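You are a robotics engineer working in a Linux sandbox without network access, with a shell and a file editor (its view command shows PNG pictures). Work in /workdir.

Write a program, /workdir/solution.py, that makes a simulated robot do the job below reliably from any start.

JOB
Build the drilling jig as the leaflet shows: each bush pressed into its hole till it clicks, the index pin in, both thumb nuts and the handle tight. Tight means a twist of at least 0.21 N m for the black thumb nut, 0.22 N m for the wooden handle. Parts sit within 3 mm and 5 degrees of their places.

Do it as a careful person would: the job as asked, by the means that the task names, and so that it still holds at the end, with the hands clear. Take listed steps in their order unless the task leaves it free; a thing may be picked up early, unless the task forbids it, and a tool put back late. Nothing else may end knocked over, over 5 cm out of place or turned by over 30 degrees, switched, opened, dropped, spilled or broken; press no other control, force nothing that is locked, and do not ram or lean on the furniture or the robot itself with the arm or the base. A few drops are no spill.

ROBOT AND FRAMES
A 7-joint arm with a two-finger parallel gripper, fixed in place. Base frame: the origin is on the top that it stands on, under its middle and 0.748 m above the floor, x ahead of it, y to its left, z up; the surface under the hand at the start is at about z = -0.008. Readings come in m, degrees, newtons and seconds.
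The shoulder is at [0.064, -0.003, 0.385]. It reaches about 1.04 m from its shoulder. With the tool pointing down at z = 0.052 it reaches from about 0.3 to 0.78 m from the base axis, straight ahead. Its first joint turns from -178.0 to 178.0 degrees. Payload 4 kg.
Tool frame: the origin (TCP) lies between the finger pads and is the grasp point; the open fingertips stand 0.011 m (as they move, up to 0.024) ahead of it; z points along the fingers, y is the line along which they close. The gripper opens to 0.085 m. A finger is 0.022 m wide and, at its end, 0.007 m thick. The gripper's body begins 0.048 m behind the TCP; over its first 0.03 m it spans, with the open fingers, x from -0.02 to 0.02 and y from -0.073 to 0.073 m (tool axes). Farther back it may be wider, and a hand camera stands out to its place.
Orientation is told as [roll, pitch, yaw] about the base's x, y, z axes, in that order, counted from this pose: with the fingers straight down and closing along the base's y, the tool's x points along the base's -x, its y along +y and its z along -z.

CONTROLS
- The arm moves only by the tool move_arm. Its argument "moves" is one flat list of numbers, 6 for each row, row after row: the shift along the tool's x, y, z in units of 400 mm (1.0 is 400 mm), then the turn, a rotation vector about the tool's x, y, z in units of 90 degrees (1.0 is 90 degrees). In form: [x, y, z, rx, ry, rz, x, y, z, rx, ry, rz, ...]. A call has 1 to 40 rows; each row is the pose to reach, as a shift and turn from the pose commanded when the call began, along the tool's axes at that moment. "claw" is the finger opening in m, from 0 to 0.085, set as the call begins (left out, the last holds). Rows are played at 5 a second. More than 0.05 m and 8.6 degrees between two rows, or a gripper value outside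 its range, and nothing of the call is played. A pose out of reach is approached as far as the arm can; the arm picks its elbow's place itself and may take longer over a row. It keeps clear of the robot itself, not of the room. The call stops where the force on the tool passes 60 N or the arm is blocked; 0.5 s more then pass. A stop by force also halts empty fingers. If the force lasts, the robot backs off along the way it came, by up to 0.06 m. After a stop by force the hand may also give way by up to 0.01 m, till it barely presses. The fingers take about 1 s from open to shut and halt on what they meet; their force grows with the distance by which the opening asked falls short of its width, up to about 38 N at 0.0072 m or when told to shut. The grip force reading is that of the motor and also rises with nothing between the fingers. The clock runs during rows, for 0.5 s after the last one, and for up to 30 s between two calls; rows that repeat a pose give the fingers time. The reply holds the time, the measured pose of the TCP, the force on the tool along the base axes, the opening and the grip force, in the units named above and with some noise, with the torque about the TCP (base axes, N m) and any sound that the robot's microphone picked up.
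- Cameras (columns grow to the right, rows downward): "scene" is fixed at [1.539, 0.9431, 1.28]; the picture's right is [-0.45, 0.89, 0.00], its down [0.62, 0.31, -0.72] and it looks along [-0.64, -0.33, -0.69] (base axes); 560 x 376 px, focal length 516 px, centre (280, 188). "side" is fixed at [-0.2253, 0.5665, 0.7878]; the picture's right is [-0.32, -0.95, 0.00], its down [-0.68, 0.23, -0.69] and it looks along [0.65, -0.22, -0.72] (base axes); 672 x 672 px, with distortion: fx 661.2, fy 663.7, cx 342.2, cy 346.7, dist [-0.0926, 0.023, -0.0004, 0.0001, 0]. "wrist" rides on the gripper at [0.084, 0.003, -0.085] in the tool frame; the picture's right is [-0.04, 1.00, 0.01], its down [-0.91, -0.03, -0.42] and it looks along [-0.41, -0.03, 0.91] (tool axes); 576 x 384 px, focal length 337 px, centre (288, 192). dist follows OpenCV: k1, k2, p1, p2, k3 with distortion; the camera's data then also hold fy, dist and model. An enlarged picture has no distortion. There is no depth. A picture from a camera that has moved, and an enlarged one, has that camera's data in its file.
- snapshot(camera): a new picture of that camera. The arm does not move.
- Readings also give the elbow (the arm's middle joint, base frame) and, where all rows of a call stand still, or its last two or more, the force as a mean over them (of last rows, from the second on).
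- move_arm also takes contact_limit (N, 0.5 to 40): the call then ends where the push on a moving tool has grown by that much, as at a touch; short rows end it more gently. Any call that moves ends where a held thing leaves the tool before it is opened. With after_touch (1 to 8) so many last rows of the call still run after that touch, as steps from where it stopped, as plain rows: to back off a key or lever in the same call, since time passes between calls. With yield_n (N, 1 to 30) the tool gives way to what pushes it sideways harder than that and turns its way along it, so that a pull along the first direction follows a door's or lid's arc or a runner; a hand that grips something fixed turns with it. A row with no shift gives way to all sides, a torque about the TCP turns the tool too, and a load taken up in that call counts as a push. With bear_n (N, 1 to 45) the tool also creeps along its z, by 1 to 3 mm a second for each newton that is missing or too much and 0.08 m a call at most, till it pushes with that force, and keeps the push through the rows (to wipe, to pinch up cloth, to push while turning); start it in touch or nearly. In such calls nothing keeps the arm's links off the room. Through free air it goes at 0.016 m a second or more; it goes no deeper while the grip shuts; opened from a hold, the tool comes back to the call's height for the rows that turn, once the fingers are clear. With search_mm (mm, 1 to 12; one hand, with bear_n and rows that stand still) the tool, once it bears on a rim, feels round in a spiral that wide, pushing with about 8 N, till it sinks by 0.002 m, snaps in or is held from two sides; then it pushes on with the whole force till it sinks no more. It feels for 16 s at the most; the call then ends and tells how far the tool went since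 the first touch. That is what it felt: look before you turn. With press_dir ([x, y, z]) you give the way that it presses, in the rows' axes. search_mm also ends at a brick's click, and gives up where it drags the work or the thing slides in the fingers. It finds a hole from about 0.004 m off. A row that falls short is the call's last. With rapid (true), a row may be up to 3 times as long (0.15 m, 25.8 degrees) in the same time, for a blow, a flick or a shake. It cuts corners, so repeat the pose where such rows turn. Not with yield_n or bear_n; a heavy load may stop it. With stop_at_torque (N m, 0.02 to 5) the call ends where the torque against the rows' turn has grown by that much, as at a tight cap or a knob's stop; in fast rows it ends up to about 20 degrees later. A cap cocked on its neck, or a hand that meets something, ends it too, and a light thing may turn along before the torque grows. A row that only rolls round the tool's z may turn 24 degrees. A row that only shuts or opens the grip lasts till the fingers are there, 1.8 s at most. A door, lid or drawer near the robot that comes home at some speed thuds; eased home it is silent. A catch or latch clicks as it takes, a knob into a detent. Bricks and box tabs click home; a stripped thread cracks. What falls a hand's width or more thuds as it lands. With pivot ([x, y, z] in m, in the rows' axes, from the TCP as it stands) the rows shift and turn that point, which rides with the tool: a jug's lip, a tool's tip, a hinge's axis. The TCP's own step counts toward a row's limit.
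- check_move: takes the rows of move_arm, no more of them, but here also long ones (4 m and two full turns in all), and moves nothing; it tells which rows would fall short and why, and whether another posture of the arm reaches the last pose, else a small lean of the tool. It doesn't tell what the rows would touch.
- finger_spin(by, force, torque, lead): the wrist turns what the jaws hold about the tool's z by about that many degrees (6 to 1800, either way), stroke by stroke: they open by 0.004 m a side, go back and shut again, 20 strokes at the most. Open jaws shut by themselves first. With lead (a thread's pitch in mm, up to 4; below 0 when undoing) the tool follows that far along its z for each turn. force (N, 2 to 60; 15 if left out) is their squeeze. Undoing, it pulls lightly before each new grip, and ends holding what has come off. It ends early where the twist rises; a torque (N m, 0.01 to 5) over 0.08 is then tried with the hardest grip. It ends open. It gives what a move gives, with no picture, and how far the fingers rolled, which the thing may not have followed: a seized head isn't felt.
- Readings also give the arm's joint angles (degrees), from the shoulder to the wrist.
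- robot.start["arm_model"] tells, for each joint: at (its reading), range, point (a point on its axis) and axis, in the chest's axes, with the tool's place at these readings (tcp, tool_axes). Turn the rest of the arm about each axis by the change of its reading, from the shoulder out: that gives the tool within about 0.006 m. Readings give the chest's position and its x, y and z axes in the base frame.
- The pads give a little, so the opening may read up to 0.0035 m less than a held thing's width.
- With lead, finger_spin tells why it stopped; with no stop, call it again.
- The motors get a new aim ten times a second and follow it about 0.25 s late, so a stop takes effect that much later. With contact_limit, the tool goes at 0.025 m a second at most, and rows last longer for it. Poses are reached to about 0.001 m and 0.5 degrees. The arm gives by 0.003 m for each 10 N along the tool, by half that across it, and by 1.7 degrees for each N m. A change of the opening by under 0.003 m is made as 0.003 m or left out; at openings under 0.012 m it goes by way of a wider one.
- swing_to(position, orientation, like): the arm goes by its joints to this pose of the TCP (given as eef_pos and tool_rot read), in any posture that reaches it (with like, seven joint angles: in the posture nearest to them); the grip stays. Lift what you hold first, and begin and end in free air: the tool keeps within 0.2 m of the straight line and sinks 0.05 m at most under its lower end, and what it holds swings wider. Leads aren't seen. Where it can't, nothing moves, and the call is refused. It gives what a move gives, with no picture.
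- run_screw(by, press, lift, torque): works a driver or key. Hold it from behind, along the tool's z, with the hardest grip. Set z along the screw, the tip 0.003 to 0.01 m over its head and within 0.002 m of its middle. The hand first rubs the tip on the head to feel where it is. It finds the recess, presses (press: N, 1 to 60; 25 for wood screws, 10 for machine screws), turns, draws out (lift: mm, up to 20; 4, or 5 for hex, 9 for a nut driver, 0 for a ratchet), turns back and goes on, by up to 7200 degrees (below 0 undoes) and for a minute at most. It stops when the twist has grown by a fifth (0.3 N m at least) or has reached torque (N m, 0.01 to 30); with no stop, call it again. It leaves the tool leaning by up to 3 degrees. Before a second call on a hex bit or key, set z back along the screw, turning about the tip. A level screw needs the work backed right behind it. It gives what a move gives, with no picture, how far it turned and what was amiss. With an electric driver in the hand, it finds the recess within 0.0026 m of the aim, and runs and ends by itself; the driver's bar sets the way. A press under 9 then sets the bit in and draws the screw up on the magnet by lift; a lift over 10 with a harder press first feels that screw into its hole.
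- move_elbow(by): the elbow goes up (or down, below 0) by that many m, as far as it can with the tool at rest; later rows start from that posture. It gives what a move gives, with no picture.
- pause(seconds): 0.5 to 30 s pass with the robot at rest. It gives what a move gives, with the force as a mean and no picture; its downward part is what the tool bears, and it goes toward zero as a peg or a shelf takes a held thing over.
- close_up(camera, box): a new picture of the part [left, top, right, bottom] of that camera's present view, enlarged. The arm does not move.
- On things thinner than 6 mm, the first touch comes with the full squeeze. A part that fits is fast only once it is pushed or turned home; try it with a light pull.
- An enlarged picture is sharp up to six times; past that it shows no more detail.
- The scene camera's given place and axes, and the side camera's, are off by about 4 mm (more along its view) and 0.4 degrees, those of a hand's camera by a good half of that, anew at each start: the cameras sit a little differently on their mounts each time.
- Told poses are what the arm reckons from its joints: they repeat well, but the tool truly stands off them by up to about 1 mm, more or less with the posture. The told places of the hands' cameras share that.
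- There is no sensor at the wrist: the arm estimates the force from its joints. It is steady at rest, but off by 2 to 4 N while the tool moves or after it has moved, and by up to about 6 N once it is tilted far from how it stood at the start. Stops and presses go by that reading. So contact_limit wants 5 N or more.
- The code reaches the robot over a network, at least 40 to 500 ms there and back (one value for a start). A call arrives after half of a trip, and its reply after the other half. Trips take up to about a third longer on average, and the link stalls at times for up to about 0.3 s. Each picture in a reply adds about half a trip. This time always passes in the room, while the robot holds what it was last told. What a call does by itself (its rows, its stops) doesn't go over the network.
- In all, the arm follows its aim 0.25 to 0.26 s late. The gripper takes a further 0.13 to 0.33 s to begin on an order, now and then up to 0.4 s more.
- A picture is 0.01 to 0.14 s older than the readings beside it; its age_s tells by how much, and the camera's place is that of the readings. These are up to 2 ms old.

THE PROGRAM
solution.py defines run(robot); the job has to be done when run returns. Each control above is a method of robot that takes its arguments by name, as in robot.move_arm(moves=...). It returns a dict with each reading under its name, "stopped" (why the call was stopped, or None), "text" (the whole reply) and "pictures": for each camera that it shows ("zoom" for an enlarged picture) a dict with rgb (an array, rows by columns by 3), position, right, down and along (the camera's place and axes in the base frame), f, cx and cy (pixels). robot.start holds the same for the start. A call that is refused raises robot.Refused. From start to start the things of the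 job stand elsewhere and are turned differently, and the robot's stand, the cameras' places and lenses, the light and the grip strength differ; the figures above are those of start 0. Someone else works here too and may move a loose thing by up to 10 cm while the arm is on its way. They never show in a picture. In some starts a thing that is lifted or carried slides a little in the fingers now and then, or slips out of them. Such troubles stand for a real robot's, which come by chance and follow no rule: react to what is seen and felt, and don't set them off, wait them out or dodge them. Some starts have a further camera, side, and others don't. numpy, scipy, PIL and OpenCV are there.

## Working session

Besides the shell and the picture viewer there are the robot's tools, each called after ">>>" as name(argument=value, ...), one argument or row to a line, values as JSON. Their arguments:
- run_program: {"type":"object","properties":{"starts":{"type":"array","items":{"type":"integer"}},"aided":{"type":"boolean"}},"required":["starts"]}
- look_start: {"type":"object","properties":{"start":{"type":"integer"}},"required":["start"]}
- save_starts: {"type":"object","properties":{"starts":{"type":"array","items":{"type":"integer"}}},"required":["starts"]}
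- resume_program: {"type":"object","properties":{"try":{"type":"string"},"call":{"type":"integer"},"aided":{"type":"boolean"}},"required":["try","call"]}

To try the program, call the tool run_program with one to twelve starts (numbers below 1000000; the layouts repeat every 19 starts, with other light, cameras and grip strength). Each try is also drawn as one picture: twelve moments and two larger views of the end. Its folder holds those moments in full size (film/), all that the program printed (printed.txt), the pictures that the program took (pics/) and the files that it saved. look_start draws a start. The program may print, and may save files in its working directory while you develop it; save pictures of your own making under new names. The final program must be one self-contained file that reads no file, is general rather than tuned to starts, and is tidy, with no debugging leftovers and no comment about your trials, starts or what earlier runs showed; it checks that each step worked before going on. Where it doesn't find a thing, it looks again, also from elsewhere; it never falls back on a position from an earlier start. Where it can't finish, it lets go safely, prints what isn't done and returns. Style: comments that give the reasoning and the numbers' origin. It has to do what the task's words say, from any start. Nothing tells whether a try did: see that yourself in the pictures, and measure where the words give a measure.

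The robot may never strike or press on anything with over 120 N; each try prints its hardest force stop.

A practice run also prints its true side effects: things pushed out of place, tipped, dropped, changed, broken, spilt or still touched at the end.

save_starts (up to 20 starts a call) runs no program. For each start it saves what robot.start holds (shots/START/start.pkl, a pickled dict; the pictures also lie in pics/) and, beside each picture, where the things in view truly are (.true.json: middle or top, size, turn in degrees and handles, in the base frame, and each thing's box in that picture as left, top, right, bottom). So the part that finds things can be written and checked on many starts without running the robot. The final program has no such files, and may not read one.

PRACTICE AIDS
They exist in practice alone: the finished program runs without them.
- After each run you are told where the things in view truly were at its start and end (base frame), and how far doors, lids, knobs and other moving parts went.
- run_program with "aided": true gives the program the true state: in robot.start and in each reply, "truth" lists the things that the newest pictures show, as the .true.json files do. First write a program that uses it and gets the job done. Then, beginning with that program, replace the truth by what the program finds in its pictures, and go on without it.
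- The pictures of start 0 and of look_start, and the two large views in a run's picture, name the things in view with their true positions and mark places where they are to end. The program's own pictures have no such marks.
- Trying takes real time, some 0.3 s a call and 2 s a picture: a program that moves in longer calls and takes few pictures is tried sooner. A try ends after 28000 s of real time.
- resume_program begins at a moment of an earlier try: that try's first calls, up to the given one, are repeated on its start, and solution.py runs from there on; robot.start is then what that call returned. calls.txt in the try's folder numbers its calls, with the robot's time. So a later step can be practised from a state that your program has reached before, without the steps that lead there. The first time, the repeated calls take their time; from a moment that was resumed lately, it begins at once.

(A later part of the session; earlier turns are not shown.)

View /workdir/view/a.png

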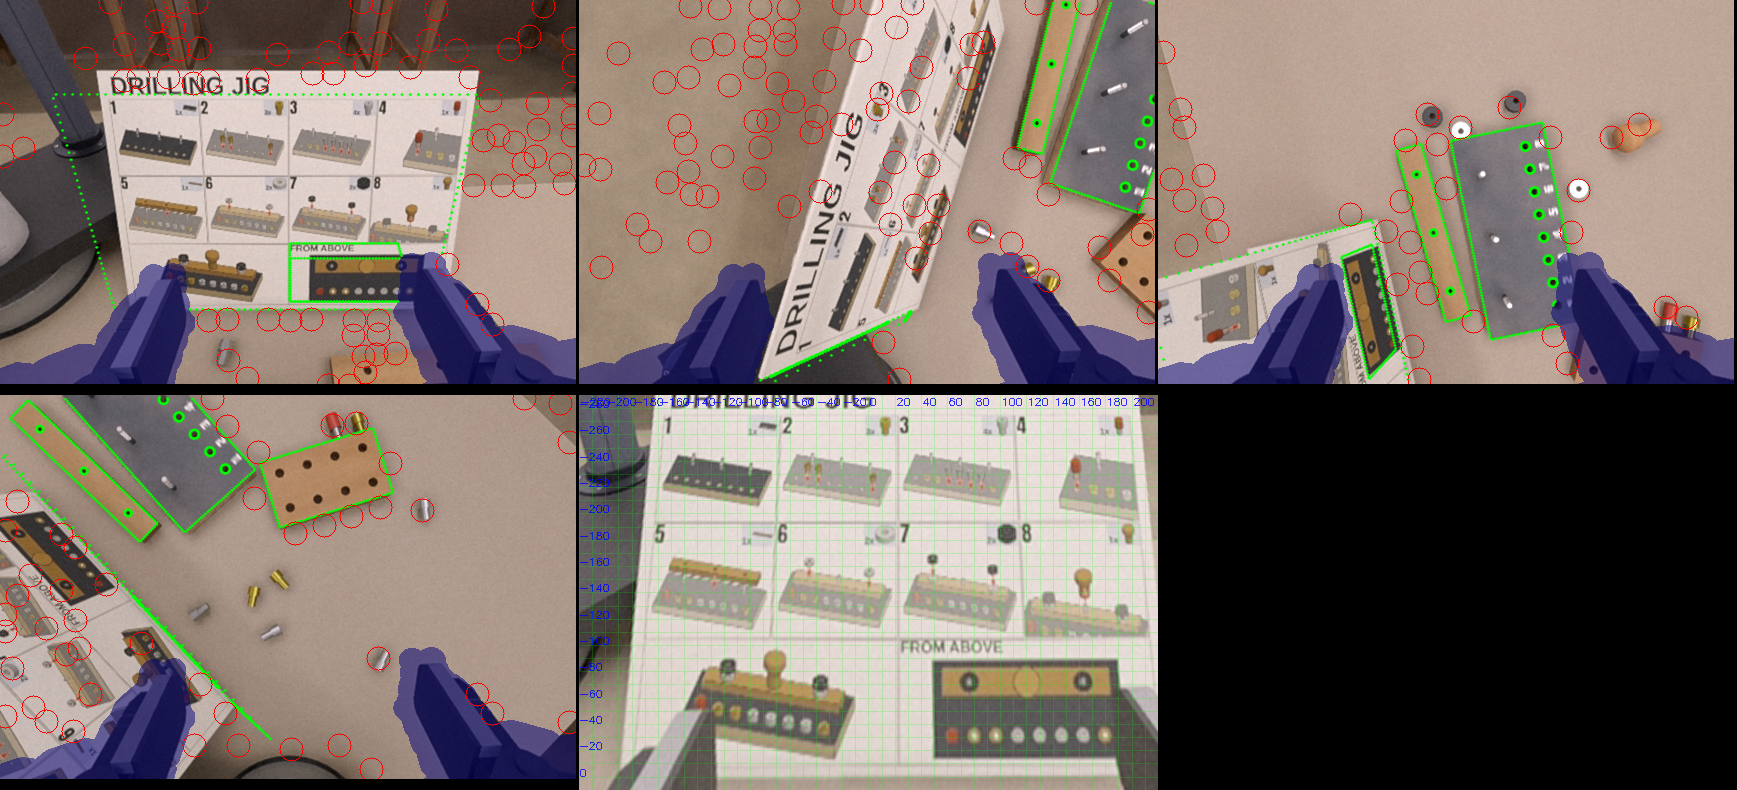

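View /workdir/view/b.png

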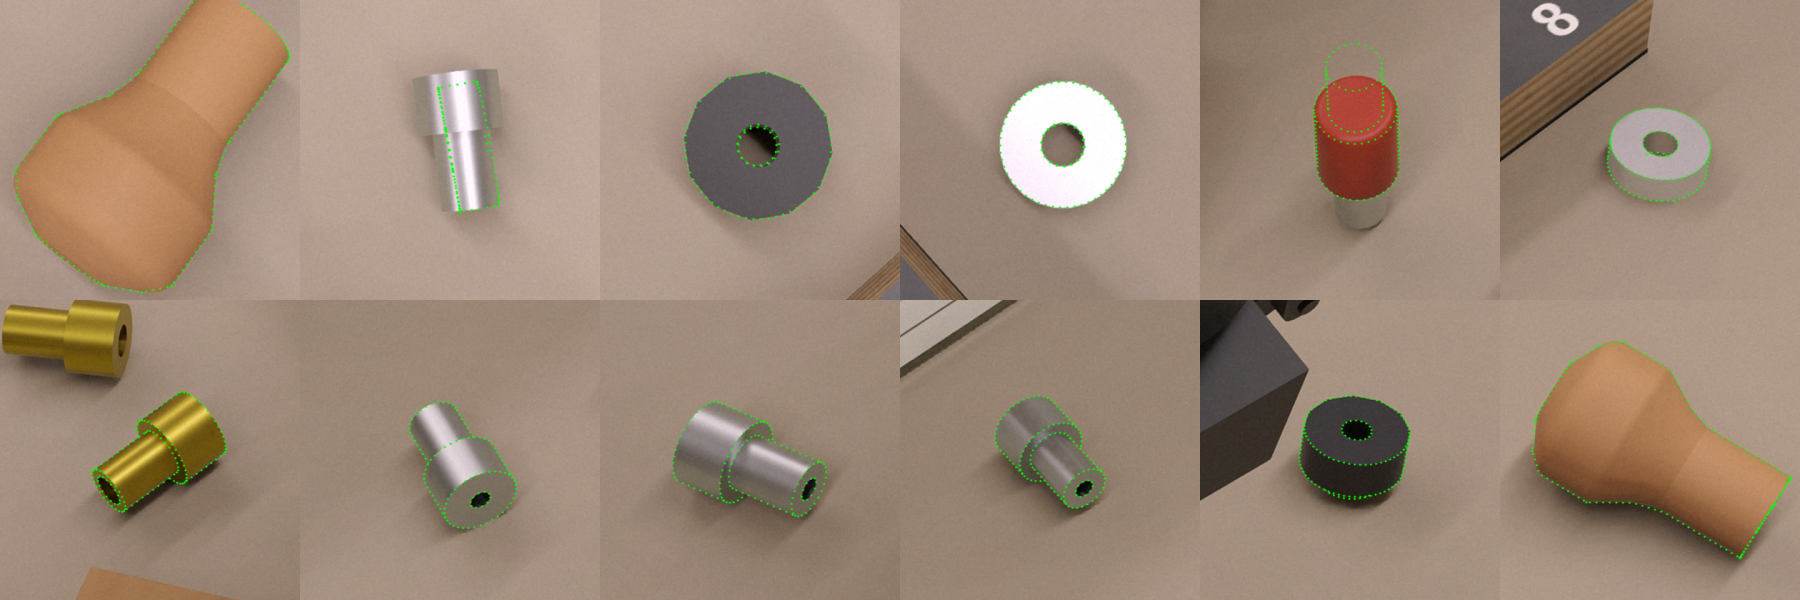

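```bash
cd /workdir && ls -la . src dev runs && cat dev/build.sh && cat src/10_geometry.py src/20_collision.py
```

```text
.:
total 60
drwxr-xr-x  9 agent agent  4096 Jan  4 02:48 .
drwxr-xr-x 22 root  root   4096 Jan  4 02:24 ..
drwxr-xr-x  2 agent agent  4096 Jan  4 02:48 dev
drwxr-xr-x  2 agent agent  4096 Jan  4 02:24 pics
drwxr-xr-x  9 agent agent  4096 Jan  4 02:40 runs
drwxr-xr-x 40 agent agent  4096 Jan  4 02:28 shots
-rw-r--r--  1 agent agent 18698 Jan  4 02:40 solution.py
drwxr-xr-x  2 agent agent  4096 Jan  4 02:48 src
drwxr-xr-x  3 agent agent  4096 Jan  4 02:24 start0
drwxr-xr-x  2 agent agent  4096 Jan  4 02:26 view

dev:
total 44
drwxr-xr-x 2 agent agent 4096 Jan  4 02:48 .
drwxr-xr-x 9 agent agent 4096 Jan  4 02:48 ..
-rw-r--r-- 1 agent agent 2400 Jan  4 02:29 base0.py
-rwxr-xr-x 1 agent agent   57 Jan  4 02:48 build.sh
-rw-r--r-- 1 agent agent 3371 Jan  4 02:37 exp_lib.py
-rw-r--r-- 1 agent agent  990 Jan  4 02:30 grid.py
-rw-r--r-- 1 agent agent 1804 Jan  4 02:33 kin0.py
-rw-r--r-- 1 agent agent 1032 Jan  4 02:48 lib.py
-rw-r--r-- 1 agent agent  761 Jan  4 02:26 mont.py
-rw-r--r-- 1 agent agent 1206 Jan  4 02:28 plan_view.py
-rw-r--r-- 1 agent agent  246 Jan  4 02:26 truth.py

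runs:
total 36
drwxr-xr-x 9 agent agent 4096 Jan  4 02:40 .
drwxr-xr-x 9 agent agent 4096 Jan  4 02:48 ..
drwxr-xr-x 4 agent agent 4096 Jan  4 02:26 002_start1
drwxr-xr-x 4 agent agent 4096 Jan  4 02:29 004_start1
drwxr-xr-x 4 agent agent 4096 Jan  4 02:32 005_start1
drwxr-xr-x 4 agent agent 4096 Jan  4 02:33 006_start1
drwxr-xr-x 4 agent agent 4096 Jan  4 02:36 007_start0
drwxr-xr-x 4 agent agent 4096 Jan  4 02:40 008_start0
drwxr-xr-x 4 agent agent 4096 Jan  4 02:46 009_start0

src:
total 48
drwxr-xr-x 2 agent agent  4096 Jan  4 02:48 .
drwxr-xr-x 9 agent agent  4096 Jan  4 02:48 ..
-rw-r--r-- 1 agent agent  5114 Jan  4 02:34 10_geometry.py
-rw-r--r-- 1 agent agent  7409 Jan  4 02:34 20_collision.py
-rw-r--r-- 1 agent agent  7828 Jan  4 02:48 30_shapes.py
-rw-r--r-- 1 agent agent 15327 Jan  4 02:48 40_vision.py
#!/bin/bash
cd /workdir; cat src/*.py "$@" > solution.py
import itertools
from dataclasses import dataclass

import cv2
import numpy as np
from scipy import ndimage
from scipy.optimize import least_squares
from scipy.spatial.transform import Rotation

# ---------------------------------------------------------------------------
# Geometry. Lengths are in m, angles in radians, and a pose is a 4 x 4 matrix.
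# ---------------------------------------------------------------------------

MM = 0.001
DEG = np.pi / 180
EX, EY, UP = np.eye(3)
TOOL_DOWN = np.diag([-1.0, 1.0, -1.0])  # the tool's axes when tool_rot reads zero


class Setback(Exception):
    """A step did not work; the caller looks again and tries another way."""


def norm(v):
    return np.linalg.norm(v, axis=-1)


def unit(v):
    return np.asarray(v) / np.maximum(norm(v), 1e-12)[..., None]


def turn(axis, angle):
    """Rotation matrices about one unit axis, for any array of angles."""
    k = np.cross(np.eye(3), axis)
    angle = np.asarray(angle, float)[..., None, None]
    return np.eye(3) + np.sin(angle) * k + (1 - np.cos(angle)) * (k @ k)


def turn_onto(a, b):
    """The shortest rotation that takes direction a to direction b."""
    axis = np.cross(a, b)
    return turn(unit(axis), np.arctan2(norm(axis), np.dot(a, b)))


def pose(position=(0, 0, 0), axes=np.eye(3)):
    position = np.asarray(position, float)
    T = np.zeros(np.broadcast_shapes(position.shape[:-1], axes.shape[:-2]) + (4, 4))
    T[..., :3, :3], T[..., :3, 3], T[..., 3, 3] = axes, position, 1
    return T


def small_pose(x):
    """The pose given by a shift x[:3] and a rotation vector x[3:]."""
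    return pose(x[:3], turn(unit(x[3:]), norm(x[3:])))


def origin(T):
    return T[..., :3, 3]


def axes_of(T):
    return T[..., :3, :3]


def z_axis(T):
    return T[..., :3, 2]


def shifted(T, by):
    return pose(origin(T) + by, axes_of(T))


def apply(T, points):
    return np.asarray(points) @ axes_of(T).T + origin(T)


def heading(angle):
    return np.stack([np.cos(angle), np.sin(angle), np.zeros_like(angle)], -1)


def bearing(v):
    return np.arctan2(v[..., 1], v[..., 0])


def circle(n):
    return np.arange(n) * 2 * np.pi / n


inverse = np.linalg.inv

# ---------------------------------------------------------------------------
# The arm's kinematics: robot.start["arm_model"] with all joints turned to zero.
# ---------------------------------------------------------------------------

SHOULDER = np.array([0.06, 0.0, 0.3848])
UPPER_ARM, FOREARM, WRIST_TO_TCP = 0.4208, 0.3143, 0.3097
UPPER_ARM_OFFSET, FOREARM_OFFSET = -0.0118, 0.0130
JOINT_MIN = np.array([-175, -126, -175, 2, -175, -117, -175]) * DEG
JOINT_MAX = np.array([175, 126, 175, 145, 175, 117, 175]) * DEG


def forward(q):
    """Tool poses, elbow points and wrist points for an array of joint angles."""
    q = np.moveaxis(q, -1, 0)
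    R = turn(UP, q[0]) @ turn(EY, q[1])
    elbow = SHOULDER + R @ [0, UPPER_ARM_OFFSET, UPPER_ARM]
    R = R @ turn(UP, -q[2]) @ turn(EY, q[3])
    wrist = elbow + R @ [0, FOREARM_OFFSET, FOREARM]
    R = R @ turn(UP, -q[4]) @ turn(EY, q[5]) @ turn(UP, np.pi - q[6])
    return pose(wrist + R[..., 2] * WRIST_TO_TCP, R), elbow, wrist


def backward(T, q3, wrist_side):
    """Joint angles for tool poses, given joint 3 and the sign of joint 6; NaN out of reach.

    The wrist's distance from the shoulder fixes the elbow, its direction the first two
    joints, and the rotation that is left the last three.
    """
    w = origin(T) - z_axis(T) * WRIST_TO_TCP - SHOULDER
    s3, c3 = np.sin(q3), np.cos(q3)
    a, b = 2 * UPPER_ARM * FOREARM, -2 * UPPER_ARM_OFFSET * FOREARM * s3
    c = (norm(w) ** 2 - UPPER_ARM ** 2 - FOREARM ** 2 - UPPER_ARM_OFFSET ** 2
         - FOREARM_OFFSET ** 2 - 2 * UPPER_ARM_OFFSET * FOREARM_OFFSET * c3)
    with np.errstate(invalid="ignore"):
        q4 = np.arctan2(b, a) + np.arccos(c / np.hypot(a, b))
        x = c3 * FOREARM * np.sin(q4) + s3 * FOREARM_OFFSET
        y = -s3 * FOREARM * np.sin(q4) + c3 * FOREARM_OFFSET + UPPER_ARM_OFFSET
        z = UPPER_ARM + FOREARM * np.cos(q4)
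        ahead = np.sqrt(x * x + z * z - w[..., 2] ** 2)
    q1 = bearing(w) - np.arctan2(y, ahead)
    q2 = np.arctan2(ahead, w[..., 2]) - np.arctan2(x, z)
    q3 = q3 + 0 * q1
    R = turn(UP, q1) @ turn(EY, q2) @ turn(UP, -q3) @ turn(EY, q4)
    M = np.swapaxes(R, -1, -2) @ axes_of(T)
    q5 = -np.arctan2(wrist_side * M[..., 1, 2], wrist_side * M[..., 0, 2])
    q6 = wrist_side * np.arccos(np.clip(M[..., 2, 2], -1, 1))
    q7 = np.pi - np.arctan2(wrist_side * M[..., 2, 1], -wrist_side * M[..., 2, 0])
    return (np.stack([q1, q2, q3, q4, q5, q6, q7], -1) + np.pi) % (2 * np.pi) - np.pi


def joint_room(q):
    """How far the joint nearest to its end is from it; below zero where q is no posture."""
    return np.nan_to_num(np.minimum(q - JOINT_MIN, JOINT_MAX - q), nan=-1).min(-1)


def strain(q):
    """A cost that favours a high elbow and joints well inside their ranges."""
    near_end = np.maximum(0, 1 - np.minimum(q - JOINT_MIN, JOINT_MAX - q) / (20 * DEG))
    return 0.5 * q[..., 2] ** 2 + 0.05 * q[..., 4] ** 2 + 2 * (near_end ** 2).sum(-1)


# ---------------------------------------------------------------------------
# Keeping clear: the robot is a set of balls, the room a set of boxes and cylinders.
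# ---------------------------------------------------------------------------

FULL_OPENING = 0.085
PAD_HALF_WIDTH = 0.011
FAR = 0.05  # clearances beyond this are all alike


@dataclass
class Solid:
    """A box of these half sizes about a pose, or the cylinder along z within that box."""
    T: np.ndarray
    half: tuple
    is_round: bool = False

    def distance(self, points):
        d = np.abs((points - origin(self.T)) @ axes_of(self.T))
        if self.is_round:
            d = np.stack([np.hypot(d[..., 0], d[..., 1]), d[..., 2]], -1) - self.half[1:]
        else:
            d = d - self.half
        return norm(np.maximum(d, 0)) + np.minimum(d.max(-1), 0)

    def corners(self):
        return apply(self.T, np.array(list(itertools.product((-1, 1), repeat=3))) * self.half)


# The robot's own stand, measured in the fixed cameras' pictures: slab, foot, column, pole.
STAND = [Solid(pose((0.015, 0.035, 0.085)), (0.107, 0.177, 0.017)),
         Solid(pose((0.0, 0.0, 0.03)), (0.105, 0.105, 0.045), True),
         Solid(pose((0.06, 0.0, 0.27)), (0.055, 0.055, 0.17), True),
         Solid(pose((-0.06, 0.16, 0.7)), (0.04, 0.04, 0.6), True)]


def fingertip(opening):
    """How far the fingertips stand ahead of the TCP: they ride on links 57.5 mm long."""
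    return np.sqrt(0.0575 ** 2 - (opening / 2 - 0.0055) ** 2) - 0.0332


def hand_balls(opening):
    """Rows of (x, y, z, radius) that cover the hand, from side views of it."""
    y, tip = opening / 2 / MM, fingertip(opening) / MM
    finger = [(x, y + 3.5, tip - z, 3.5) for x in (-7.5, 0, 7.5) for z in (3.5, 10, 17, 25, 33)]
    finger += [(x, y + side, tip, 0) for x in (-11, 11) for side in (0, 7)]
    finger += [(0, y + 7, tip - z, 7) for z in (11, 20, 30)]
    finger += [(x, y + out, tip - z, 11) for x in (-5, 5) for out, z in ((11, 45), (24, 50))]
    finger += [(x, y / 2 + 11, tip / 2 - 58, 12) for x in (-10, 10)]
    finger += [(0, y / 2 + 43, tip - 70, 18), (0, 60, tip - 92, 18), (0, 14, -64, 20),
               (0, 25, -86, 24)]
    balls = finger + [(x, -y, z, r) for x, y, z, r in finger]
    balls += [(0, 0, -z, 47) for z in (125, 160, 195, 230, 265)]
    balls += [(-42, y, z, 18) for y in (-12, 12) for z in (-93, -110)]  # the box at the back
    balls += [(81, 0, -98, 27), (52, 0, -113, 18)]  # the camera and its bracket
    balls += [(55, y, -152, 26) for y in (-26, 0, 26)]  # the housing above them
    return np.array(balls) * MM


class Room:
    """The table and the solids on it, as they matter to one movement."""

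    def __init__(self, table, solids):
        self.table, self.solids = table, STAND + list(solids)

    def gap(self, centres, radii):
        """The least clearance of each set of balls; centres is (..., balls, 3)."""
        radii = np.broadcast_to(radii, centres.shape[:-1])
        underside = centres[..., 2] - radii
        gap = np.minimum(underside - self.table, FAR)
        for solid in self.solids:
            corners = solid.corners()
            low, high = corners.min(0) - FAR, corners.max(0) + FAR
            near = underside < high[2]
            for k in (0, 1):
                near &= (centres[..., k] + radii > low[k]) & (centres[..., k] - radii < high[k])
            gap[near] = np.minimum(gap[near], solid.distance(centres[near]) - radii[near])
        return gap.min(-1)

    def hand_gap(self, T, balls):
        centres = balls[:, :3] @ np.swapaxes(axes_of(T), -1, -2) + origin(T)[..., None, :]
        return self.gap(centres, balls[:, 3])

    def arm_gap(self, q):
        """Clearance of wrist, forearm and elbow, and of the hand from the upper arm."""
        T, elbow, wrist = (a[..., None, :] if k else a for k, a in enumerate(forward(q)))
        along = np.linspace(0, 1, 6)[:, None]
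        upper = elbow + (SHOULDER - elbow) * along
        centres = np.concatenate([wrist + (elbow - wrist) * along, upper[..., 1:4, :]], -2)
        gap = self.gap(centres, np.array([72, 65, 55, 55, 65, 75, 65, 55, 55]) * MM)
        hand = wrist + (origin(T)[..., None, :] - wrist) * along[2:]
        apart = norm(hand[..., :, None, :] - upper[..., None, :, :]).min((-1, -2))
        return np.minimum(gap, apart - 0.14)

    def postures(self, ways, now):
        """The best posture to begin each way (ways, poses, 4, 4) in, and its cost.

        Joint 3 is the arm's spare freedom; it hardly changes in a straight move, so it is
        held along a way. The cost is infinite where no posture follows the whole way.
        """
        q3 = np.repeat(np.array([0, -15, 15, -30, 30, -50, 50, -75, 75]) * DEG, 2)
        side = np.resize([1, -1], len(q3))
        q = backward(ways[:, None], q3[:, None], side[:, None])
        steady = np.abs(np.nan_to_num(np.diff(q, axis=2))).sum(2).max(-1) < 50 * DEG
        usable = (joint_room(q).min(-1) > 2.5 * DEG) & (q[..., 3].min(-1) > 12 * DEG) & steady
        cost = np.full(usable.shape, np.inf)
        if usable.any():
            good = q[usable]
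            gap = self.arm_gap(good).min(-1)
            cost[usable] = np.where(gap > 5 * MM, strain(good).max(-1) + (1 - gap / FAR) ** 2
                                    + 0.15 * norm(good[:, 0] - now), np.inf)
        best = cost.argmin(1)
        rows = np.arange(len(ways))
        return q[rows, best, 0], cost[rows, best]

    def route(self, start, goal, balls, rng):
        """Postures through which straight joint moves lead clear from start to goal.

        Short and low routes are tried first. They keep 25 mm clear, except near an end that
        is itself closer than that.
        """
        def gaps(q):
            return np.minimum(self.hand_gap(forward(q)[0], balls), self.arm_gap(q))

        def clear(a, b):
            for step in (8 * DEG, 1 * DEG):
                q = np.linspace(a, b, int(norm(b - a) / step) + 2)
                wanted = np.minimum(25 * MM, (end_gaps + 0.03 * norm(q[:, None] - ends)).min(1))
                if joint_room(q).min() < -1 * DEG or (gaps(q) < wanted - 2 * MM).any():
                    return False
            return True

        def raised(q, height):
            up = backward(shifted(forward(q)[0], UP * height), q[2], np.copysign(1, q[5]))
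            if joint_room(up) > 0 and np.abs(up - q).max() < 60 * DEG:
                return up
            return q - np.eye(7)[1] * height / 0.6  # lift by the shoulder alone

        def candidates():
            yield []
            for height in (0.04, 0.08, 0.14):
                yield [raised((start + goal) / 2, height)]
                yield [raised(start, height), raised(goal, height)]
            for spread in np.linspace(0.05, 0.7, 500):
                shares = np.sort(rng.uniform(-0.3, 1.3, rng.integers(1, 4))).clip(0, 1)
                yield [np.clip(raised(start + (goal - start) * s, rng.uniform(0, 0.1 + spread / 2))
                               + rng.normal(0, spread, 7) * rng.random(),
                               JOINT_MIN + 4 * DEG, JOINT_MAX - 4 * DEG) for s in shares]

        ends = np.array([start, goal])
        end_gaps = gaps(ends)
        for vias in candidates():
            stops = [start, *vias, goal]
            if all(clear(a, b) for a, b in zip(stops, stops[1:])):
                return stops[1:]
        return None
```

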